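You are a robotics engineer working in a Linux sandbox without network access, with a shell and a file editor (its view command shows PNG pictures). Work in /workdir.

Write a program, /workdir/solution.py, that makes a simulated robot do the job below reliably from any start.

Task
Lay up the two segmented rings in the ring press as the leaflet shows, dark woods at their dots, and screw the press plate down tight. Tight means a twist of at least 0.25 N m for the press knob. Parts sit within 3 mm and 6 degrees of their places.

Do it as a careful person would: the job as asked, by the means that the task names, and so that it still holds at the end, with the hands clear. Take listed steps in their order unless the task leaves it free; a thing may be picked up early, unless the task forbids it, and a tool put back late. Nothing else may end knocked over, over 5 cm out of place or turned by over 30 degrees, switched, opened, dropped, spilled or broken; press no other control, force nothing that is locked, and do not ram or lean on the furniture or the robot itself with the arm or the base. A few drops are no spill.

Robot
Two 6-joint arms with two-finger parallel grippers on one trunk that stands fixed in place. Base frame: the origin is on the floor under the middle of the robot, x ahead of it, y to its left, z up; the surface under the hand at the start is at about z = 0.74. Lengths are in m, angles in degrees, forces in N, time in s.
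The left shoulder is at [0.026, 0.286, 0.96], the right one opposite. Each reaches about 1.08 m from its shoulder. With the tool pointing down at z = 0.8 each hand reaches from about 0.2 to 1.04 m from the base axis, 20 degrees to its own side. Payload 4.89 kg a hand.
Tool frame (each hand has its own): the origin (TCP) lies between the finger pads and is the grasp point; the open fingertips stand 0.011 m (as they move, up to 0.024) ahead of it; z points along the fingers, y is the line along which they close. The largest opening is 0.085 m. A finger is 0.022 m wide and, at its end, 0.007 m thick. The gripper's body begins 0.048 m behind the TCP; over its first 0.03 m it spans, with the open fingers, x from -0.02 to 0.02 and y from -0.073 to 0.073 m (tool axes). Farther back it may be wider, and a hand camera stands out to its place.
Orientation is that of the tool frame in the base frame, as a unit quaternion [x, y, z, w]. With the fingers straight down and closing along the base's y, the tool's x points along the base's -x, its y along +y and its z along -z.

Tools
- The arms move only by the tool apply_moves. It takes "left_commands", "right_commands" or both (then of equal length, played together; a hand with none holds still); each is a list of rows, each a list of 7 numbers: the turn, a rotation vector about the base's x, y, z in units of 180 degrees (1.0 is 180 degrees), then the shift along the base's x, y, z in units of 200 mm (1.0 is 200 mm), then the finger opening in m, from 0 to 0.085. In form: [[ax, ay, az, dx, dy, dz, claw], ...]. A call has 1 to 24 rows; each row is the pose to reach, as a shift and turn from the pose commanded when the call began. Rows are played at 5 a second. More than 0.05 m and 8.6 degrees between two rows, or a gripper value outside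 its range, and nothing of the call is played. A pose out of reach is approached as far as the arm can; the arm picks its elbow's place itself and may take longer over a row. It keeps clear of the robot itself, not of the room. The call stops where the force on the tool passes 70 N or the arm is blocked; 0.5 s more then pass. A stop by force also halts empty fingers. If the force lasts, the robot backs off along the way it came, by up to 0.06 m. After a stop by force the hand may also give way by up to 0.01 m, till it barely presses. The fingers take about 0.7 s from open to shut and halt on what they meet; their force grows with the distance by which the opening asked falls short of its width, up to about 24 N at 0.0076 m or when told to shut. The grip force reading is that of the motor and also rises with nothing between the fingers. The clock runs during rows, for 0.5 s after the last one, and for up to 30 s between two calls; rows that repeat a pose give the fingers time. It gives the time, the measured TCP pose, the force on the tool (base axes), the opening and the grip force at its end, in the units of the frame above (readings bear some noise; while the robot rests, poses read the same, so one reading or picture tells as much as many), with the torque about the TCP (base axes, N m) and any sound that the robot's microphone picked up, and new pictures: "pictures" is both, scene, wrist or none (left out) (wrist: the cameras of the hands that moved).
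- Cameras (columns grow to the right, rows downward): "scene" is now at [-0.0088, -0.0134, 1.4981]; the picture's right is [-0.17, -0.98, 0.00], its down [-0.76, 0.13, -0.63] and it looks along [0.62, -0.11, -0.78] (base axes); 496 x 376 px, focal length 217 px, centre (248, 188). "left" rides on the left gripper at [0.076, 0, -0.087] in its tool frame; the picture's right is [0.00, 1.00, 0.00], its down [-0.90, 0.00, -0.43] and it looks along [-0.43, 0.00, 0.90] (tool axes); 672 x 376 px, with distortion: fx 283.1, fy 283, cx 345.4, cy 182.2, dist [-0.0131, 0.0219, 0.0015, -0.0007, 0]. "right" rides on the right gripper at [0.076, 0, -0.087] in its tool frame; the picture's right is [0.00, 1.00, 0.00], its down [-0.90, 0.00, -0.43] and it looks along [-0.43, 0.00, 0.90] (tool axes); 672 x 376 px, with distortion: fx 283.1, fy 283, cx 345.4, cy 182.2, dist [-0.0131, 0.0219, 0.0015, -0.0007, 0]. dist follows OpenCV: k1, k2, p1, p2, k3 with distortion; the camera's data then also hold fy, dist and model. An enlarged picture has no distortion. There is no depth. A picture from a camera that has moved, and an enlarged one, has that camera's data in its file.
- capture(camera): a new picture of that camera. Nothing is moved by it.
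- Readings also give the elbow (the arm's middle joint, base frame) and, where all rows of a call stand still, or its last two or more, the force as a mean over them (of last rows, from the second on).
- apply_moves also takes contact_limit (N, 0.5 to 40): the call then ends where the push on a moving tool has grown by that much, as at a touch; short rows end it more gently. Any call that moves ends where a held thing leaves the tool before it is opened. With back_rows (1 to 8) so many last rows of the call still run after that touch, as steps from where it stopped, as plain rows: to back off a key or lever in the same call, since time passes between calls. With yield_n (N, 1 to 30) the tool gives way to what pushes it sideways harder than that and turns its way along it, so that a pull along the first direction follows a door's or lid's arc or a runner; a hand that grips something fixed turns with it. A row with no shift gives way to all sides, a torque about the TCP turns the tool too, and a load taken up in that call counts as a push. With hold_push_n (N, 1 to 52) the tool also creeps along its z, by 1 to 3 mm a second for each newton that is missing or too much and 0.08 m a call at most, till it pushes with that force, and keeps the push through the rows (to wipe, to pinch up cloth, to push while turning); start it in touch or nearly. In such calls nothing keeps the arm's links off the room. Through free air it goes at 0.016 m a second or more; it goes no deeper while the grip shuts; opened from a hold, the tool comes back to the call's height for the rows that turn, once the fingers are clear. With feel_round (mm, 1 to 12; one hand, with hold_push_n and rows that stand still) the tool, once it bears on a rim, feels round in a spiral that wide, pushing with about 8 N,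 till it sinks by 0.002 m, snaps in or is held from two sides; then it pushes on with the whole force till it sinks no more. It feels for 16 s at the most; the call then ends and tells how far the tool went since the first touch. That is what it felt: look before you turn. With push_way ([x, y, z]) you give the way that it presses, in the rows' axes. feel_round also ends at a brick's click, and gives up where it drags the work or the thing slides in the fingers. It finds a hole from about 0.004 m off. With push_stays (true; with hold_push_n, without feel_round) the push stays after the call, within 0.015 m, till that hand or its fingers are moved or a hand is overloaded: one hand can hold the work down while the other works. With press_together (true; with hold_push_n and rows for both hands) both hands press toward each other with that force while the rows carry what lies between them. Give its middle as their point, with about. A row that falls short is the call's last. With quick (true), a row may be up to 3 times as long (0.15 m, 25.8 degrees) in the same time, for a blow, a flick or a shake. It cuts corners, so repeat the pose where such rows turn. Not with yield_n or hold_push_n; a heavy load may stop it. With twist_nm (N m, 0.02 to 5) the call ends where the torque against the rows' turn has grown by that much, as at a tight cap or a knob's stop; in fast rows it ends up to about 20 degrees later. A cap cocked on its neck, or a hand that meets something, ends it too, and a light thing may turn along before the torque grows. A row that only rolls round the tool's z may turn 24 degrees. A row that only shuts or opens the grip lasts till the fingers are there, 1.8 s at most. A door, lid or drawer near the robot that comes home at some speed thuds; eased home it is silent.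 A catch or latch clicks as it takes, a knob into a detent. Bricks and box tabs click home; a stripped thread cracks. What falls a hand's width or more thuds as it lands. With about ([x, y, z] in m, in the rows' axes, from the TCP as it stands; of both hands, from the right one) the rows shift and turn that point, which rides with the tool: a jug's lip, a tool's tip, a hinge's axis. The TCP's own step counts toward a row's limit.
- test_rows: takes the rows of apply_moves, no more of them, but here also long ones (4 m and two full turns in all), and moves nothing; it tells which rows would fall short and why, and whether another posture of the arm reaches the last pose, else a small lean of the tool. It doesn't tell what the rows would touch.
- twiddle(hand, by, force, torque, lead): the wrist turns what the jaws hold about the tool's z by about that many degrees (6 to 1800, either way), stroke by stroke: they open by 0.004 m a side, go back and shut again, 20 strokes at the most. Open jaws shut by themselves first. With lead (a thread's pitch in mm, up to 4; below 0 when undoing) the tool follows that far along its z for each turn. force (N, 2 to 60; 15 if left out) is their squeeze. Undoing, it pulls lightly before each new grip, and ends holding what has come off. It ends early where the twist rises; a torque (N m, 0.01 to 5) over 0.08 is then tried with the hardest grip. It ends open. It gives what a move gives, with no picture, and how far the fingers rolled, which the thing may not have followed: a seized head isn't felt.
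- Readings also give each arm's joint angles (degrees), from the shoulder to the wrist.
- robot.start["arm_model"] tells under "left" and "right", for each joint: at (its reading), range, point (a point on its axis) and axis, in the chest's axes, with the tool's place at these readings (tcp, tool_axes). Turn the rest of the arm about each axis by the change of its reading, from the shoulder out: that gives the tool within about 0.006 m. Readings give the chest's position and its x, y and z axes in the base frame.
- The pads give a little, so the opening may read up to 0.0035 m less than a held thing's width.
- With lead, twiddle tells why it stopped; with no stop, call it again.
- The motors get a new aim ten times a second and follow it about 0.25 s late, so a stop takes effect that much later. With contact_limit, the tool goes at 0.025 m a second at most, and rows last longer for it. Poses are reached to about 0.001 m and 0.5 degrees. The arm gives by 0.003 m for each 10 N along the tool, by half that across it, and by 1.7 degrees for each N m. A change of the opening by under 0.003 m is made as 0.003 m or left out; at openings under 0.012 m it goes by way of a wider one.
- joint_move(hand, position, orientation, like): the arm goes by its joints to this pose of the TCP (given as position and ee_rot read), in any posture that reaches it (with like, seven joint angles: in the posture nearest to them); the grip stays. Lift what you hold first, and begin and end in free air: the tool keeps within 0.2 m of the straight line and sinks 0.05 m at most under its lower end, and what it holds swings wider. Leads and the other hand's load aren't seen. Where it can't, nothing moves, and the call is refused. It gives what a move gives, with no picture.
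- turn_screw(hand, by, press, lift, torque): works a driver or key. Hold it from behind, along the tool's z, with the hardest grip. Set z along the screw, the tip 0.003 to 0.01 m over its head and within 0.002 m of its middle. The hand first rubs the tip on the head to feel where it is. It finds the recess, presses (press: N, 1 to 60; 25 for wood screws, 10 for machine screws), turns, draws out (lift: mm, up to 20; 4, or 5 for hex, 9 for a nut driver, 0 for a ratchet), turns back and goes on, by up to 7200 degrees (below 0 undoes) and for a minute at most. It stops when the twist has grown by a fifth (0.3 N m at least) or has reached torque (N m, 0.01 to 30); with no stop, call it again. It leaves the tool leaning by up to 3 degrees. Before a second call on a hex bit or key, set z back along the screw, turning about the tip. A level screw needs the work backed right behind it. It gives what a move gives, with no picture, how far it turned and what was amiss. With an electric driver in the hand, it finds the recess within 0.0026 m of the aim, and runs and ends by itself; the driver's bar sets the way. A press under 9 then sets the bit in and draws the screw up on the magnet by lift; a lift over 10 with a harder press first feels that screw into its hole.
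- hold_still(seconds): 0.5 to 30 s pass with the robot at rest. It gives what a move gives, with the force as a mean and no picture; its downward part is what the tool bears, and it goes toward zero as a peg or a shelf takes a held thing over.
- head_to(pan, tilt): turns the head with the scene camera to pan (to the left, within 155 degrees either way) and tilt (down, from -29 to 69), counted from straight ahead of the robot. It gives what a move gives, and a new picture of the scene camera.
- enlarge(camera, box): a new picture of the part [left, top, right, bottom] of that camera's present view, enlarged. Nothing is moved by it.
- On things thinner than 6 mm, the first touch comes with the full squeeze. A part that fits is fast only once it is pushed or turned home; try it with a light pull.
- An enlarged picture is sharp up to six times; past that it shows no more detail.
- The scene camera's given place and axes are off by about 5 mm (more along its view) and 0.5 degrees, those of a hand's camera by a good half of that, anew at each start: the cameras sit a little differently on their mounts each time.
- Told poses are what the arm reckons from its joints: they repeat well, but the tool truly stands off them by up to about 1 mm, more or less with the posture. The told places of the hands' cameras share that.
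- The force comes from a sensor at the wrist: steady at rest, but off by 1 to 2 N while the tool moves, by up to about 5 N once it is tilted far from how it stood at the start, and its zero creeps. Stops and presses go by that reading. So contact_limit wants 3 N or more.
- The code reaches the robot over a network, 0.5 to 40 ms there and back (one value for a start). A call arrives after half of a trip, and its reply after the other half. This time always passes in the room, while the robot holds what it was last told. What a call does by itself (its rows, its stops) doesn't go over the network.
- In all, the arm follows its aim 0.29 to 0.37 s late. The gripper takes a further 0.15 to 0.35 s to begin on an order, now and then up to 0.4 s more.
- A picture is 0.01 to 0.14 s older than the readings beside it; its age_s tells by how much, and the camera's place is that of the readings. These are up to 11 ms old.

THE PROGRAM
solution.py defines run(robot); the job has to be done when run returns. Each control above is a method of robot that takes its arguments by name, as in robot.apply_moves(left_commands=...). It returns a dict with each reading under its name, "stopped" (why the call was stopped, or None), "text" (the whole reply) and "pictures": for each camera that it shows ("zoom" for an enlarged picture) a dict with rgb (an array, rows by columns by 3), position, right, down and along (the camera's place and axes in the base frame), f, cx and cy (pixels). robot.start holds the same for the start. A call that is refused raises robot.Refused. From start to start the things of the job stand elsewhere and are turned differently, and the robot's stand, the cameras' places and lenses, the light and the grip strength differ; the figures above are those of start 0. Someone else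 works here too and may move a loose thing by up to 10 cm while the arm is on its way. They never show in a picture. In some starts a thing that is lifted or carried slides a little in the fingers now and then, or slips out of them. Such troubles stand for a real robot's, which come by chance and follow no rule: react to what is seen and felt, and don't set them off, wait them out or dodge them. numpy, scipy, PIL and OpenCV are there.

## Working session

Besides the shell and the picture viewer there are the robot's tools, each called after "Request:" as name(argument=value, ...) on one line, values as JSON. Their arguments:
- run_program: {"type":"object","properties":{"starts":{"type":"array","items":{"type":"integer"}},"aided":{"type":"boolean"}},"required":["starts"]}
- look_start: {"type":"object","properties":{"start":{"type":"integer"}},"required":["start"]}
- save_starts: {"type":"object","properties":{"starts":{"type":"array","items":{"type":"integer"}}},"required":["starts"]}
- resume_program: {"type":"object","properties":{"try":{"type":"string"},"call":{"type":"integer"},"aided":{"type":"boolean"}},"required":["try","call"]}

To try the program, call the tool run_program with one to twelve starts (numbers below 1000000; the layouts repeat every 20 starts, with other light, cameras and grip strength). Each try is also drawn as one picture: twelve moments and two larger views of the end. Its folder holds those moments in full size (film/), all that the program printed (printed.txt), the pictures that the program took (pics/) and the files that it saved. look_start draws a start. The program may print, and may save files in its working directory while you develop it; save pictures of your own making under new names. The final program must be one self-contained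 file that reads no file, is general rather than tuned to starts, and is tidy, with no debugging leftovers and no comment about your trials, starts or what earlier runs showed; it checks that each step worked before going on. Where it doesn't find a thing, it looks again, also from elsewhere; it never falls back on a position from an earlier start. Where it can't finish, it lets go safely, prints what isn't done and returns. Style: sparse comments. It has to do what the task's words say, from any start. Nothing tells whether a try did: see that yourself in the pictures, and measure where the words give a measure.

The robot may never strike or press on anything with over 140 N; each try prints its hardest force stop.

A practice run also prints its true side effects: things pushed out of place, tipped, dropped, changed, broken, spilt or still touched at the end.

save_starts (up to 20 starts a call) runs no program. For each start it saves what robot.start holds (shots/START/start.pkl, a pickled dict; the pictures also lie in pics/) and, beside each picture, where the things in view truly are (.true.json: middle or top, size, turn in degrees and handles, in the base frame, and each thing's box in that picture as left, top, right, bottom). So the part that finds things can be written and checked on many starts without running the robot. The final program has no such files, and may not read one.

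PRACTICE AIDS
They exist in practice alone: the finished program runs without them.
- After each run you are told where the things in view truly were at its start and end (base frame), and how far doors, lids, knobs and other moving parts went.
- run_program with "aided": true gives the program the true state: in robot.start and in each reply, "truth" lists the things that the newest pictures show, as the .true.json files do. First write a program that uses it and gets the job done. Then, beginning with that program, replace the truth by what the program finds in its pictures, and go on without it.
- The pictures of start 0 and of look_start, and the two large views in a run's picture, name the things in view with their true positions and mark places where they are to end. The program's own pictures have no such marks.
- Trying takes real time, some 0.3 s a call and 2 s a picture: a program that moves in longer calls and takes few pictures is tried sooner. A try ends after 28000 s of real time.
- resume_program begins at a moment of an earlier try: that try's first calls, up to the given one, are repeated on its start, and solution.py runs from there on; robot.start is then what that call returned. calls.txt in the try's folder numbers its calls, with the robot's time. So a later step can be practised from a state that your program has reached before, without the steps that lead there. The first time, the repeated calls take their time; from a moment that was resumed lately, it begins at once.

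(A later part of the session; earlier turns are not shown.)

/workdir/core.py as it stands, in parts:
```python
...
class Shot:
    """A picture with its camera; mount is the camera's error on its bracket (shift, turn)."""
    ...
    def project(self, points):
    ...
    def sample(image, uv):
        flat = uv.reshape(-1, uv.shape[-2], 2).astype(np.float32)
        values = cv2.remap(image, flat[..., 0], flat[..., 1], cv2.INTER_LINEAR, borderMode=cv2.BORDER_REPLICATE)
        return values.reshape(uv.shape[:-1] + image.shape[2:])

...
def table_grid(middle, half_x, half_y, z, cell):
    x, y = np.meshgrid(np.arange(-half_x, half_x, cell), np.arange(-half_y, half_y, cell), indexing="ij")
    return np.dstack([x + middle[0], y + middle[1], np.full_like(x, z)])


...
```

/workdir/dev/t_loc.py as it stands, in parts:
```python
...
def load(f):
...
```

```bash
cd /workdir; ls runs/042_start760 runs/042_start760/film; tail -15 runs/042_start760/calls.txt | cut -c1-400; cat dev/ev.sh; for d in runs/042_*; do echo $d; cat $d/printed.txt; done
```

```text
runs/042_start760:
calls.txt
film
film.png
pics
printed.txt
solution.py

runs/042_start760/film:
00_0s.png
01_25s.png
02_54s.png
03_88s.png
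04_118s.png
05_150s.png
06_190s.png
07_240s.png
08_299s.png
09_395s.png
10_491s.png
11_690s.png
335 513.6 s apply_moves
336 514.4 s apply_moves
337 579.3 s twiddle
338 648.6 s twiddle
339 674.1 s twiddle
340 675.8 s apply_moves
341 677.0 s apply_moves
342 678.2 s apply_moves
343 679.6 s apply_moves
344 680.4 s apply_moves
345 681.2 s apply_moves
346 682.8 s apply_moves
347 685.8 s apply_moves
348 686.6 s apply_moves
349 689.8 s apply_moves
#!/bin/bash
# compact event log of a run
grep -E 'TAKE|INJECT|RETRIEVED|PRINT|Traceback|Error' $1/log.txt | sed -E 's/; loose.*//; s/ open [0-9.]+//; s/ s 0.00$//; s/purpleheart/pur/g; s/RETRIEVED [a-z]+/GOT/; s/PRINT Trying again:/!/; s/\.[0-9]([] ])/\1/g; s/ +/ /g; s/ [0-9]+s\]/]/' | grep -v 'injected drop' | cut -c1-170
runs/042_start760
Done: both rings are laid up and the press plate is screwed down tight.
runs/042_start781
Done: both rings are laid up and the press plate is screwed down tight.
runs/042_start802
Trying again: a walnut is not where it was
Done: both rings are laid up and the press plate is screwed down tight.
runs/042_start823
Trying again: a cherry is not where it was
Trying again: a washer lies otherwise than it seemed
Done: both rings are laid up and the press plate is screwed down tight.
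runs/042_start844
Trying again: a purpleheart is not where it was
Done: both rings are laid up and the press plate is screwed down tight.
runs/042_start865
Done: both rings are laid up and the press plate is screwed down tight.
runs/042_start886
Done: both rings are laid up and the press plate is screwed down tight.
runs/042_start907
Done: both rings are laid up and the press plate is screwed down tight.
runs/042_start928
Trying again: a maple has less room than it seemed
Trying again: a cherry slipped out
Done: both rings are laid up and the press plate is screwed down tight.
runs/042_start949
Trying again: a walnut slipped out
Trying again: a walnut is not where it was
Done: both rings are laid up and the press plate is screwed down tight.
runs/042_start970
Trying again: a washer slipped out
Done: both rings are laid up and the press plate is screwed down tight.
runs/042_start997
Done: both rings are laid up and the press plate is screwed down tight.
```

View /workdir/runs/042_start928/film.png

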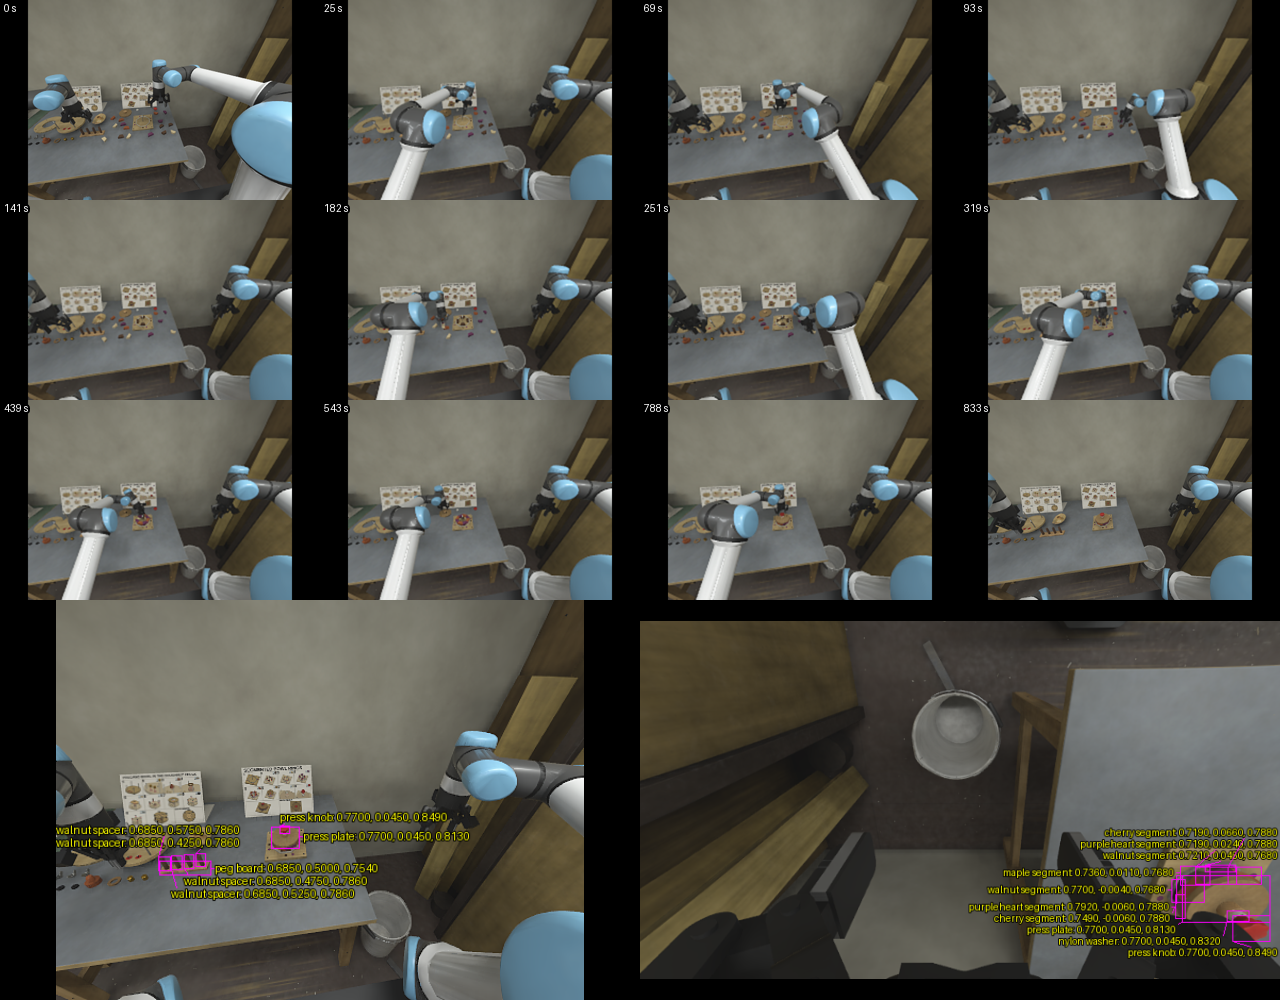

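```bash
cd /workdir; sed -n 1290,1862p solution.py
```

```text
            for spot in self.bench.free_spots(part)[:40:10]:
                turned = [Part(part.kind, spot, rot_z(yaw) @ rot_y(lean))
                          for yaw in (45, 135, 225, 315) for lean in {tip, -tip}]
                yield [one.moved(spot - [*one.middle[:2], one.bottom]) for one in turned]

    def route(self, arm, start, goal, opening, held):
        """Poses that lead to the goal clear of everything, low and round the press where that can be."""
        load = np.empty((0, 3)) if held is None else edge_points(held.solids(), 0.01)

        def room(pose):
            return self.bench.room(np.vstack([arm.body(pose, opening), pose.at + load @ pose.axes.T]))

        def clear(pose):
            near_an_end = min(gap + 0.25 * np.linalg.norm(pose.at - end.at) for gap, end in zip(gaps, (start, goal)))
            return room(pose) + 0.001 > max(min(0.007, *gaps), min(0.002, near_an_end))

        gaps = room(start), room(goal)
        slack = min(0.0, arm.slack(start), arm.slack(goal)) - 0.001
        for _, way in sorted(self.ways(arm, start, goal, held is not None), key=lambda pair: pair[0]):
            path = [pose for a, b in zip([start] + way, way) for pose in a.steps_to(b, 0.015)]
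            if all(arm.slack(pose) > slack for pose in path) and all(map(clear, path)):
                return way
        raise Setback("there is no clear way")

    def ways(self, arm, start, goal, laden):
        """Ways to the goal with their costs: at several heights, by several detours, turning early or late."""
        centre = self.bench.centre
        detours = [[], [np.array([0.5, (start.at[1] + goal.at[1]) / 2])]]
        detours += [[centre + 0.17 * heading(bearing(goal.at - centre) + sense * 45 * k) for k in range(count, -1, -1)]
                    for count in range(5) for sense in (1, -1)[:1 + bool(count)]]
        lowest = min(start.at[2], goal.at[2])
        levels = [lowest] + [z for z in self.bench.table + np.array([0.10, 0.15, 0.20, 0.33]) if z > lowest]
        for z, detour in itertools.product(levels, detours):
            first, last = (pose.level(z) if z > pose.at[2] and arm.slack(pose.level(z)) > 0 else pose
                           for pose in (start, goal))
            points = np.array([first.at] + [np.append(point[:2], z) for point in detour] + [last.at])
            lengths = np.cumsum(np.linalg.norm(np.diff(points, axis=0, prepend=points[:1]), axis=1))
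            samples = np.vstack([np.linspace(a, b, 1 + int(np.linalg.norm(a - b) / 0.01))
                                 for a, b in zip(points, points[1:])])
            over_press = 0.01 * (np.linalg.norm((samples - centre)[:, :2], axis=1) < 0.12).sum()
            cost = lengths[-1] + (z - lowest) * (10 if laden else 1) + 4 * over_press * laden
            evenly = [Pose(point, *start.toward(goal, share).angles)
                      for point, share in zip(points, lengths / max(lengths[-1], 1e-9))]
            yield cost, evenly + [last, goal]
            yield cost + 0.5, [first] + [Pose(pose.at, pose.yaw) for pose in evenly] + [last, goal]
            for k in range(len(points)):
                yield cost + 0.3, ([Pose(point, *start.angles) for point in points[:k + 1]]
                                   + [Pose(point, *goal.angles) for point in points[k:]] + [goal])


# ---------------------------------------------------------------- the job

TOUCH = 4.0
OVER_ROD = 0.006
TWIDDLE_NM, TIGHT_NM = 0.40, 0.35
STEPS_ALLOWED, REPEATS_ALLOWED = 100, 10


class Job:
    def __init__(self, robot):
        self.robot = robot
        self.arms = [Arm(robot, side) for side in ("left", "right")]
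        self.bench = self.planner = self.busy = None
        self.held, self.width = None, 0.0
        self.lost, self.missing, self.unchecked = [], [], False

    def do(self):
        self.get_bearings()
        setbacks = Counter()
        for _ in range(STEPS_ALLOWED):
            try:
                if self.held:
                    self.put_by()
                elif self.lost:
                    self.missing.append(self.lost.pop())
                    if self.retrieve(self.missing[-1]):
                        self.missing.pop()
                elif self.unchecked:
                    self.review()
                elif self.missing:
                    self.search(self.missing.pop())
                elif self.bench.open_places():
                    self.fill_one(self.bench.open_places())
                else:
                    return
            except Setback as setback:
                setbacks[str(setback)] += 1
                if setbacks[str(setback)] > REPEATS_ALLOWED:
                    raise
                print("Trying again:", setback)
        raise Trouble("too many steps had to be repeated")

    def left_to_do(self):
        if self.bench is None:
            return "everything"
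        kinds = [place.kind for place in self.bench.places if place not in self.bench.laid]
        return ", ".join(f"{kinds.count(kind)} {kind}" for kind in dict.fromkeys(kinds)) or "nothing"

    def withdraw(self):
        """Set down what is held and take the hand clear."""
        arm = self.busy
        if self.held:
            try:
                self.put_by()
            except (Setback, Trouble):
                if self.held:
                    arm.go(arm.pose.level(self.bench.table + 0.015), contact_limit=TOUCH)
                    self.let_go(arm)
        if arm:
            try:
                self.park()
            except Setback:
                arm.go(arm.pose.moved(0.1 * UP))

    # Getting about

    def move(self, arm, *poses, **options):
        """Arm.go, with a check that what the hand held is still there."""
        arrived = arm.go(*poses, **options)
        if self.held and (arm.opening < 0.6 * self.width or "left the tool" in (arm.reply["stopped"] or "")):
            self.lose(self.held.held_by(arm))
            arm.go(arm.pose.moved(0.05 * UP), grip=self.width)
            raise Setback(f"a {self.lost[-1].kind} slipped out")
        return arrived

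    def lose(self, part):
        self.held = None
        self.bench.forget(part)
        self.lost.append(part)
        covered = any(place.kind == "plate" for place in self.bench.laid)
        near = flat_distance(part.at, self.bench.centre) < (0.20 if part.kind == "plate" else 0.13)
        self.unchecked |= near and not covered

    def travel(self, arm, goal, opening=0.0, lift=0.0):
        if self.busy not in (None, arm):
            self.park()
        self.busy = arm
        if not self.held and abs(opening - arm.opening) > 0.003:
            self.set_fingers(arm, opening)
        top = arm.pose.at[2] + lift
        for _ in range(3):
            start = arm.pose.level(max(top, arm.pose.at[2]))
            way = self.planner.route(arm, start, goal, max(opening, arm.opening), self.held)
            if self.move(arm, start, *way, grip=opening, settle=1):
                return
        raise Setback("the arm did not get through")

    def set_fingers(self, arm, opening):
        """Open or shut the empty hand, first lifting it as far as the fingers need."""
        for rise in np.arange(0, 0.2, 0.02):
            pose = arm.pose.moved(rise * UP)
            if all(self.bench.room(arm.body(pose, width)) > 0.004 for width in np.linspace(arm.opening, opening, 5)):
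                break
        if rise:
            arm.go(pose)
        arm.go(grip=opening)

    def park(self):
        self.travel(self.busy, self.busy.home, self.busy.grip)
        self.busy = None

    # Looking

    def view(self, arm, poses, opening):
        """A list with a picture from the first of the poses that the hand gets to, if any."""
        easy = (pose for pose in poses if self.planner.ease(arm, [pose], WIDE, None, ROOMY) < 3)
        for pose in itertools.islice(easy, 2):
            with suppress(Setback):
                self.travel(arm, pose, opening)
                return [arm.shot()]
        return []

    def get_bearings(self):
        self.chart_from(self.find_press())
        for arm in self.arms:
            arm.go(arm.home)
        shots, presses = [], []
        for arm in self.arms:
            overview = self.overview(arm)
            presses.append(self.calibrate(arm, overview))
            shots += overview
        self.chart_from(np.mean(presses, 0))
        self.take_in(shots)

    def chart_from(self, press):
        self.bench = Bench(press)
        self.planner = Planner(self.bench, self.arms)

    def take_in(self, shots):
        for shot in shots:
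            self.bench.observe(shot)
        self.bench.chart(shots)

    def find_press(self):
        picture = self.robot.start["pictures"]["scene"]
        for pan, tilt in ((0, 45), (20, 40), (-20, 40), (0, 55), (0, 30)):
            score, press = spot_press(Shot(picture))
            if score > 0.55:
                return press
            picture = self.robot.head_to(pan=pan, tilt=tilt)["pictures"]["scene"]
        raise Trouble("the ring press was not found")

    def overview(self, arm, aside=0.17, ahead=0.0):
        shots = []
        for x, lean in ((-0.21, 22), (-0.12, 12), (-0.02, 3), (0.06, -12)):
            pose = pose_with(LENS, self.bench.centre + [x + ahead, arm.sign * aside, 0.29], 0, lean)
            shots += self.view(arm, [pose.moved([-back, 0, 0]) for back in (0, 0.04, 0.08)], 0.0)
        return shots

    def calibrate(self, arm, overview):
        """Find how the hand's camera sits, from pictures of the press. Returns the press's pose."""
        for extra in (0, 25, -25):
            shots = []
            for yaw, lean in ((-20, -20), (60, 15), (-110, 15), (-20, 10)):
                poses = [looking_at(self.bench.centre, 0.25, arm.sign * (yaw + extra), share * lean)
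                         for share in (1, 0.5, 0)]
                self.travel(arm, max(poses, key=lambda pose: min(arm.slack(pose), 0.02)), WIDE)
                shots.append(arm.shot())
            press, mount, score = calibrate(shots, overview)
            if score > 0.7:
                arm.mount = mount
                return press
        raise Trouble(f"the {arm.side} camera did not show the press clearly")

    def survey(self, point, turn=0):
        """Pictures of a point from three sides, as far as can be from where nothing hides it."""
        def hidden(pose):
            to_lens = pose.at + pose.axes @ LENS - point
            return self.bench.room(point + np.linspace(0.1, 0.5, 25)[:, None] * to_lens) < 0.003

        arm, shots = self.busy, []
        for lean, aside in ((17, 28), (-10, 0), (17, -28)):
            poses = [arm.unwound(looking_at(point, away, turn + yaw, lean - less, aside))
                     for yaw, less, away in itertools.product((0, 45, -45, 90, -90, 180), (0, 12), (0.24, 0.28))]
            shots += self.view(arm, sorted(poses, key=hidden), WIDE)
        if len(shots) < 2:
            raise Setback("there is no good view")
        return shots

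    def retrieve(self, lost, turn=0):
        """Look for a part round about where it was last known, however it lies now. Returns whether none is lacking."""
        bench, part = self.bench, lost
        for more, enough in ((0, BEYOND_DOUBT), (50, LIKELY)):
            near = bench.surface((part if part.score > 0.2 else lost).middle) + 0.01 * UP
            shots = self.survey(near, -self.busy.sign * (turn + more))
            bench.chart(shots)
            part = bench.locate(shots, lost.kind, near)
            found = part.score > enough and bench.credible(part)
            if found:
                bench.enter(part.fallen_from(lost))
            for shot in shots:
                bench.observe(shot)
            bench.chart()
            if found or not bench.lacks(lost.kind):
                return True
        return False

    def search(self, lost):
        """Look over the whole table and the press again, from other places each time."""
        bench = self.bench
        for aside, ahead, turn in ((0.17, 0.0, -40), (0.27, -0.05, 90), (0.05, 0.04, 20)):
            for arm in sorted(self.arms, key=lambda arm: arm is not self.busy):
                if bench.lacks(lost.kind):
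                    self.take_in(self.overview(arm, aside, ahead))
            for where in (lost, Part(lost.kind, bench.centre)):
                with suppress(Setback):
                    if not bench.lacks(lost.kind) or self.retrieve(where, turn):
                        return
        raise Trouble(f"a {lost.kind} was not found")

    def measure(self, shots, place):
        """The laid part as the pictures show it, counted from the press."""
        guess = self.bench.laid[place]
        return settle(self.bench.hiding(shots, guess.top), guess, 0.003, tilt=2 * (len(shots) > 1), top_only=True)

    def aligned(self, shot):
        shot.at = shot.at - self.bench.offset(shot)
        return shot

    def inspect(self, arm, place):
        """Enter a part that was just let go as laid; unless it shows in its place, a review is due."""
        laid = self.bench.laid
        laid[place] = place
        part = self.measure([self.aligned(arm.shot())], place)
        good = part.score > 0.6 and part.fills(place)
        if good:
            laid[place] = part
        self.unchecked |= not good or (place.kind in LAYUP and len(laid) % 8 == 0)

    def review(self):
        """Measure the uppermost laid parts from above, and give up those that are out of place."""
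        laid = self.bench.laid
        if laid:
            level = max(place.at[2] for place in laid)
            shots = [self.aligned(shot) for shot in self.survey(np.append(self.bench.centre[:2], level + SEG_H))]
            for place in [place for place in laid if place.at[2] == level]:
                part = self.measure(shots, place)
                del laid[place]
                if part.score < 0.55:
                    self.lost.append(place)
                else:
                    self.bench.enter(self.bench.at_rest(part))
        self.unchecked = False

    # Taking

    def fill_one(self, places):
        kind, strays = places[0].kind, self.bench.strays()
        parts = strays[:1] or [part for part in self.bench.loose if part.kind == kind]
        if not parts:
            return self.search(Part(kind, self.bench.centre))
        parts.sort(key=lambda part: (part.score < SURE, flat_distance(part.at, self.bench.centre)))
        parts = parts[:len(places)]
        ready = parts[0].kind == kind and not parts[0].askew and len(strays) < 2
        direct = ready and self.planner.direct(parts, places, self.busy)
        plan = direct or self.planner.relay(parts, self.busy)
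        if plan is None:
            return self.slide_out(parts[0])
        self.take(plan)
        place = min(places, key=lambda place: flat_distance(place.at, plan.target.at))
        if self.on_thread(plan.arm):
            self.tighten(plan.arm)
        elif not direct:
            self.set_aside(plan.arm, plan.target)
        elif kind in LAYUP:
            self.lay(plan.arm, place)
        elif kind == "knob":
            self.start_thread(plan.arm, plan.target)
            self.tighten(plan.arm)
        else:
            self.slip_over_rod(plan.arm, plan.target, place)

    def slide_out(self, part):
        """Draw a part that cannot be gripped where it lies into the open, under the fingertips."""
        way = self.planner.slide(part)
        if way is None:
            self.lose(part)
            raise Setback(f"there is no room to take a {part.kind}")
        arm, pose, shift = way
        self.travel(arm, pose.moved(LOOK_RISE * UP))
        if not arm.go(pose.moved(-0.006 * UP), contact_limit=TOUCH):
            arm.go(arm.pose.moved(shift), stride=0.004, hold_push_n=TOUCH)
            arm.resync()
        arm.go(arm.pose.moved(0.04 * UP))
        self.lose(part.moved(shift))

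    def take(self, plan):
        arm, part = plan.arm, plan.part
        self.planner.tried.append((arm, part.at, plan.grasp.pose.yaw))
        self.travel(arm, plan.grasp.pose.moved(LOOK_RISE * UP), plan.opening)
        grasp, opening = plan.grasp, plan.opening
        if not part.askew:
            part = self.look_closely(arm, part)
            grasp = Grasp(carried(grasp.pose, plan.part, part), grasp.width, part)
            cost, opening = self.planner.taking(arm, part, grasp)
            if cost == np.inf:
                raise Setback(f"a {part.kind} has less room than it seemed")
        above = grasp.pose.moved(LOOK_RISE * UP)
        arm.go(above, grip=opening)
        if arm.go(grasp.pose, contact_limit=TOUCH + 1):
            arm.go(grip=0.0)
            least = 0.005 if part.askew else grasp.width - 0.004
            if least < arm.opening < grasp.width + 0.005:
                self.bench.forget(part)
                self.held, self.width = grasp.part.within(arm), arm.opening
                self.held.at[1] *= part.askew or grasp.width > 0.05
                return
            arm.go(grip=opening)
        arm.go(arm.pose.level(above.at[2]))
        self.lose(part)
        raise Setback(f"the grip on a {part.kind} failed")

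    def look_closely(self, arm, expected):
        """The part under the hand, if it lies as expected."""
        bench, kind, shot = self.bench, expected.kind, arm.shot()
        near = [part for part in bench.observe(shot)
                if part.kind == kind and flat_distance(part.at, expected.at) < 0.022]
        bench.forget(expected)
        if not near:
            part = settle(bench.hiding([shot], expected.top), expected, 0.004, top_only=expected.at[2] > bench.table)
            if part.score < 0.7:
                self.lose(expected)
                raise Setback(f"a {kind} is not where it was")
            near = [part]
            bench.loose.append(part)
        part = near[0]
        turn = wrap(part.yaw - expected.yaw, {"knob": 60, "plate": 1, "washer": 1}.get(kind, 360))
        if abs(turn) > 10 or flat_distance(part.at, expected.at) > 0.005:
            self.planner.tried.pop()
            raise Setback(f"a {kind} lies otherwise than it seemed")
        part.axes = rot_z(expected.yaw + turn)
        return part

    def look_at_held(self, arm, shot):
        """Measure how the part sits in the fingers, where it may have slid."""
        guess, views = self.held.held_by(arm), [(shot, None)]
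        ahead, closing = heading(arm.pose.yaw), arm.axes[:, 1]
        freedoms = np.array([[*0.003 * ahead, 0, 0, 0], [*0.0004 * closing, 0, 0, 0], [*0.0005 * UP, 0, 0, 0],
                             [0, 0, 0, *1.0 * closing], [0, 0, 0, *(3 if guess.kind == "knob" else 0.5) * UP]])
        part = fit_part(views, guess, freedoms, (7, 5, 3, 2, 2))
        if part.score < 0.85:
            slid = best_of(fit_part(views, guess.moved(shift * ahead - sink * UP), freedoms * np.c_[[1, 1, 3, 1, 1]],
                                    (7, 5, 3, 2, 2))
                           for shift in (-0.006, 0, 0.006) for sink in (0.002, 0.006))
            part = slid if slid.score > part.score + 0.15 else part
        if part.score > 0.5:
            self.held = part.within(arm)
        if part.kind not in LAYUP:
            # The pads centre a round part more truly than the camera sees it.
            self.held.at[1] = 0.0
        return part

    # Putting down

    def seat_pose(self, arm, target):
        return arm.unwound(carried(arm.pose, self.held.held_by(arm.pose), target))

    def setting(self, arm, target):
        part = self.held.held_by(arm.pose)
        return self.planner.setting(arm, part, Grasp(arm.pose, self.width, part), target)

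    def line_up(self, arm, target, shift):
        """Bring the held part to the shift from its target, by sight. Returns the hand's pose at the seat."""
        hover = self.seat_pose(arm, target).moved(shift)
        hovering = flat_distance(arm.at, hover.at) <= 0.005 and arm.at[2] >= hover.at[2] - 0.005
        self.travel(arm, hover, lift=0.0 if hovering else 0.05)
        shot = arm.shot()
        seen = self.look_at_held(arm, shot)
        seat = self.seat_pose(arm, target).moved(self.bench.offset(shot, [seen]))
        if flat_distance(seat.moved(shift).at, hover.at) > 0.004 and self.setting(arm, target) == np.inf:
            raise Setback(f"the {target.kind} has slid in the fingers")
        self.move(arm, seat.moved(shift))
        return seat

    def let_go(self, arm, spare=LET_GO):
        self.held = None
        arm.go(grip=self.width + spare)
        arm.go(arm.pose.backed(0.04))

    def lay(self, arm, place):
        shifts = way_in(place)
        seat = self.line_up(arm, place, shifts[0])
        self.move(arm, *(seat.moved(shift) for shift in shifts[1:]), seat.moved(-0.0025 * UP), contact_limit=TOUCH)
        if arm.at[2] - seat.at[2] > 0.013:
            self.unchecked = True
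            raise Setback(f"the {place.kind} met something on its way in")
        if arm.at[2] - seat.at[2] > 0.002:
            inward = seat.moved(-0.0008 * place.axes[:, 0])
            raised = arm.pose.moved(0.002 * UP)
            self.move(arm, raised, inward.level(raised.at[2]))
            self.move(arm, inward.moved(-0.0025 * UP), contact_limit=TOUCH + 2)
        self.unchecked |= arm.at[2] - seat.at[2] > 0.0025
        self.let_go(arm)
        self.inspect(arm, place)

    def onto_rod(self, arm, target, depth):
        """Lower the held part over the rod's tip by depth, or till it bears. Returns the hand's level at that depth."""
        tip = self.bench.centre[2] + ROD_H - target.at[2]
        goal = self.line_up(arm, target, (tip + OVER_ROD) * UP).moved((tip - depth) * UP)
        self.move(arm, goal.moved(-0.002 * UP), stride=0.01, contact_limit=TOUCH + 2)
        return goal.at[2]

    def feel_for_rod(self, arm):
        self.move(arm, settle=2, hold_push_n=6, feel_round=4, push_way=[0, 0, -1])
        arm.resync()

    def slip_over_rod(self, arm, target, place):
        depth = self.bench.centre[2] + ROD_H - place.at[2]
        for _ in range(3):
            down = self.onto_rod(arm, target, depth)
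            if arm.at[2] - down > 0.003:
                self.feel_for_rod(arm)
            if arm.at[2] - down < 0.003 or self.jammed(arm, down + depth + OVER_ROD):
                self.let_go(arm, 0.012)
                return self.inspect(arm, place)
        self.unchecked = True
        raise Setback(f"the {target.kind} did not go down the rod")

    def jammed(self, arm, z):
        """Draw the held part up till the hand is at the level z, unless it holds fast."""
        self.move(arm, arm.pose.level(z), settle=1, contact_limit=20)
        arm.resync()
        return arm.at[2] < z - 0.004

    def start_thread(self, arm, target):
        for attempt in range(3):
            self.onto_rod(arm, target, 0.003)
            if attempt:
                self.feel_for_rod(arm)
            self.move(arm, arm.pose.moved(yaw=-2 * WIND_BACK), hold_push_n=4)
            arm.resync()
            if self.on_thread(arm):
                return
        raise Setback("the knob did not take the thread")

    def on_thread(self, arm):
        """Whether the hand holds the knob on the rod and it withstands a light pull; if it gives, it is drawn off."""
        if self.held.kind != "knob" or flat_distance(self.held.held_by(arm).at, self.bench.centre) > 0.01:
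            return False
        for _ in range(2):
            before = arm.at[2]
            self.move(arm, arm.pose.moved(0.005 * UP), settle=1)
            if arm.at[2] - before < 0.0018:
                self.move(arm, arm.pose.moved(-0.0035 * UP))
                return True
        arm.resync()
        return False

    def tighten(self, arm):
        place = self.bench.places[-1]
        self.held = None
        for _ in range(8):
            arm.read(self.robot.twiddle(hand=arm.side, by=900, lead=PITCH_MM, torque=TWIDDLE_NM))
            arm.resync()
            gone = arm.opening < 0.03
            tight = not gone and arm.reply["stopped"] and self.feels_tight(arm)
            if gone or tight:
                break
        arm.go(grip=0.06)
        arm.go(arm.pose.moved(0.04 * UP))
        if gone:
            self.lose(place)
            raise Setback("the knob fell off")
        if not (tight and self.feel_top(arm, place) < place.top + 0.003):
            raise Trouble("the knob did not come down tight")
        self.bench.laid[place] = place

    def feels_tight(self, arm):
        """Turn the knob on in small steps till it bears the twist, if it does."""
        zero, twists = arm.twist, [0.0, 0.0]
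        arm.go(grip=0.0)
        while len(twists) < 12 and np.mean(twists[-2:]) < TIGHT_NM:
            arm.go(arm.pose.moved(yaw=-2), settle=2)
            twists.append(arm.twist - zero)
        arm.go(grip=0.06)
        return np.mean(twists[-2:]) >= TIGHT_NM

    def feel_top(self, arm, part):
        """The height at which the shut fingertips meet a part that lies under them."""
        above = arm.pose
        arm.go(grip=0.0)
        arm.go(above.level(part.top + tip_reach(0) - 0.003), stride=0.002, contact_limit=TOUCH)
        top = arm.at[2] - tip_reach(0)
        arm.go(above)
        return top

    def put_by(self):
        """Set the held part on a free spot, to take it anew."""
        arm = self.busy
        for targets in self.planner.asides(self.held.held_by(arm.pose)):
            target = min(targets, key=lambda target: self.setting(arm, target))
            if self.setting(arm, target) < np.inf:
                return self.set_aside(arm, target)
        raise Trouble(f"there is no free spot for the {self.held.kind}")

    def set_aside(self, arm, target):
        seat = self.seat_pose(arm, target)
        self.travel(arm, seat.moved(LOOK_RISE * UP), lift=0.05)
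        self.move(arm, seat.moved(-0.004 * UP), contact_limit=TOUCH)
        self.let_go(arm)
        self.lose(target)


def run(robot):
    job = Job(robot)
    try:
        job.do()
        outcome = "Done: both rings are laid up and the press plate is screwed down tight."
    except Exception as trouble:
        outcome = f"Not finished: {trouble}. Left to do: {job.left_to_do()}."
    with suppress(robot.Refused):
        job.withdraw()
    print(outcome)
```

```bash
cd /workdir; ls runs/042_start760/pics | grep png | tail -40 | tr '\n' ' '; grep -c . runs/042_start760/calls.txt; cat runs/042_start760/pics/$(ls runs/042_start760/pics | grep json | tail -1)
```

```text
182_left.png 188_left.png 192_left.png 194_left.png 196_left.png 201_right.png 208_right.png 213_right.png 218_left.png 223_left.png 228_left.png 234_right.png 242_right.png 247_right.png 251_right.png 257_right.png 262_right.png 268_left.png 274_left.png 280_left.png 284_left.png 290_left.png 296_left.png 300_right.png 305_right.png 311_right.png 314_right.png 319_right.png 324_right.png 329_right.png 331_right.png 333_right.png 337_left.png 342_left.png 348_left.png 352_right.png 357_right.png 362_right.png 366_right.png 372_right.png 349
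{"position": [0.7395, -0.1374, 0.9674], "right": [-0.3989, -0.917, -0.0003], "down": [-0.8249, 0.3587, 0.4369], "along": [-0.4006, 0.1746, -0.8994], "f": 283.1, "cx": 345.4, "cy": 182.2, "fy": 283.0, "dist": [-0.0131, 0.0219, 0.0015, -0.0007, 0], "model": "radial", "age_s": 0.036}
```

```bash
cd /workdir; cat > dev/rings_view.py <<'E'
import sys, glob, json, re, numpy as np, cv2
sys.path.insert(0,'/workdir')
import core as C
from PIL import Image
centres = json.loads(sys.argv[2])
tiles=[]
for d in sorted(glob.glob(f'runs/{sys.argv[1]}_*')):
    n=d.split('start')[1]
    c=np.array(centres[n])
    found={}
    for j in sorted(glob.glob(d+'/pics/*.json')):
        if 'scene' in j or 'true' in j: continue
        p=json.load(open(j))
        if 'position' not in p: continue
        p['rgb']=np.array(Image.open(j.replace('.json','.png')).convert('RGB'))
        s=C.Shot(p)
        for k,z in enumerate((0.778,0.798)):
            pt=np.append(c,z)
            loc=(pt-s.at)@s.axes
            dist=np.linalg.norm(loc)
            if abs(loc[0])<0.006 and abs(np.degrees(np.arctan2(loc[1],loc[2]))+8)<2.0 and min(abs(dist-0.24),abs(dist-0.28))<0.004:
                found[k]=(j,s,p['rgb'],pt)
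    row=[]
    for k in (0,1):
        if k not in found:
            row.append(np.zeros((200,200,3),np.uint8)); continue
        j,s,rgb,pt=found[k]
        g=C.table_grid(pt,0.1,0.1,pt[2],0.001)[::-1,::-1]
        im=C.Shot.sample(rgb,s.project(g))[:200,:200].copy()
        im=np.clip(im*(140/im.mean()),0,255).astype(np.uint8)
        cv2.putText(im,f'{n} ring{k+1}',(2,12),0,0.45,(255,255,255),1)
        row.append(im)
    tiles.append(np.hstack(row))
while len(tiles)%3: tiles.append(np.zeros_like(tiles[0]))
Image.fromarray(np.vstack([np.hstack(tiles[i:i+3]) for i in range(0,len(tiles),3)])).save(f'/tmp/rings_{sys.argv[1]}.png')
E
python dev/rings_view.py 042 '{"760":[0.67,-0.105],"781":[0.67,0.045],"802":[0.67,0.045],"823":[0.77,-0.055],"844":[0.77,0.045],"865":[0.62,-0.055],"886":[0.62,-0.005],"907":[0.67,0.095],"928":[0.77,0.045],"949":[0.72,-0.105],"970":[0.62,0.045],"997":[0.62,-0.005]}'
```

```text
(no output)
```

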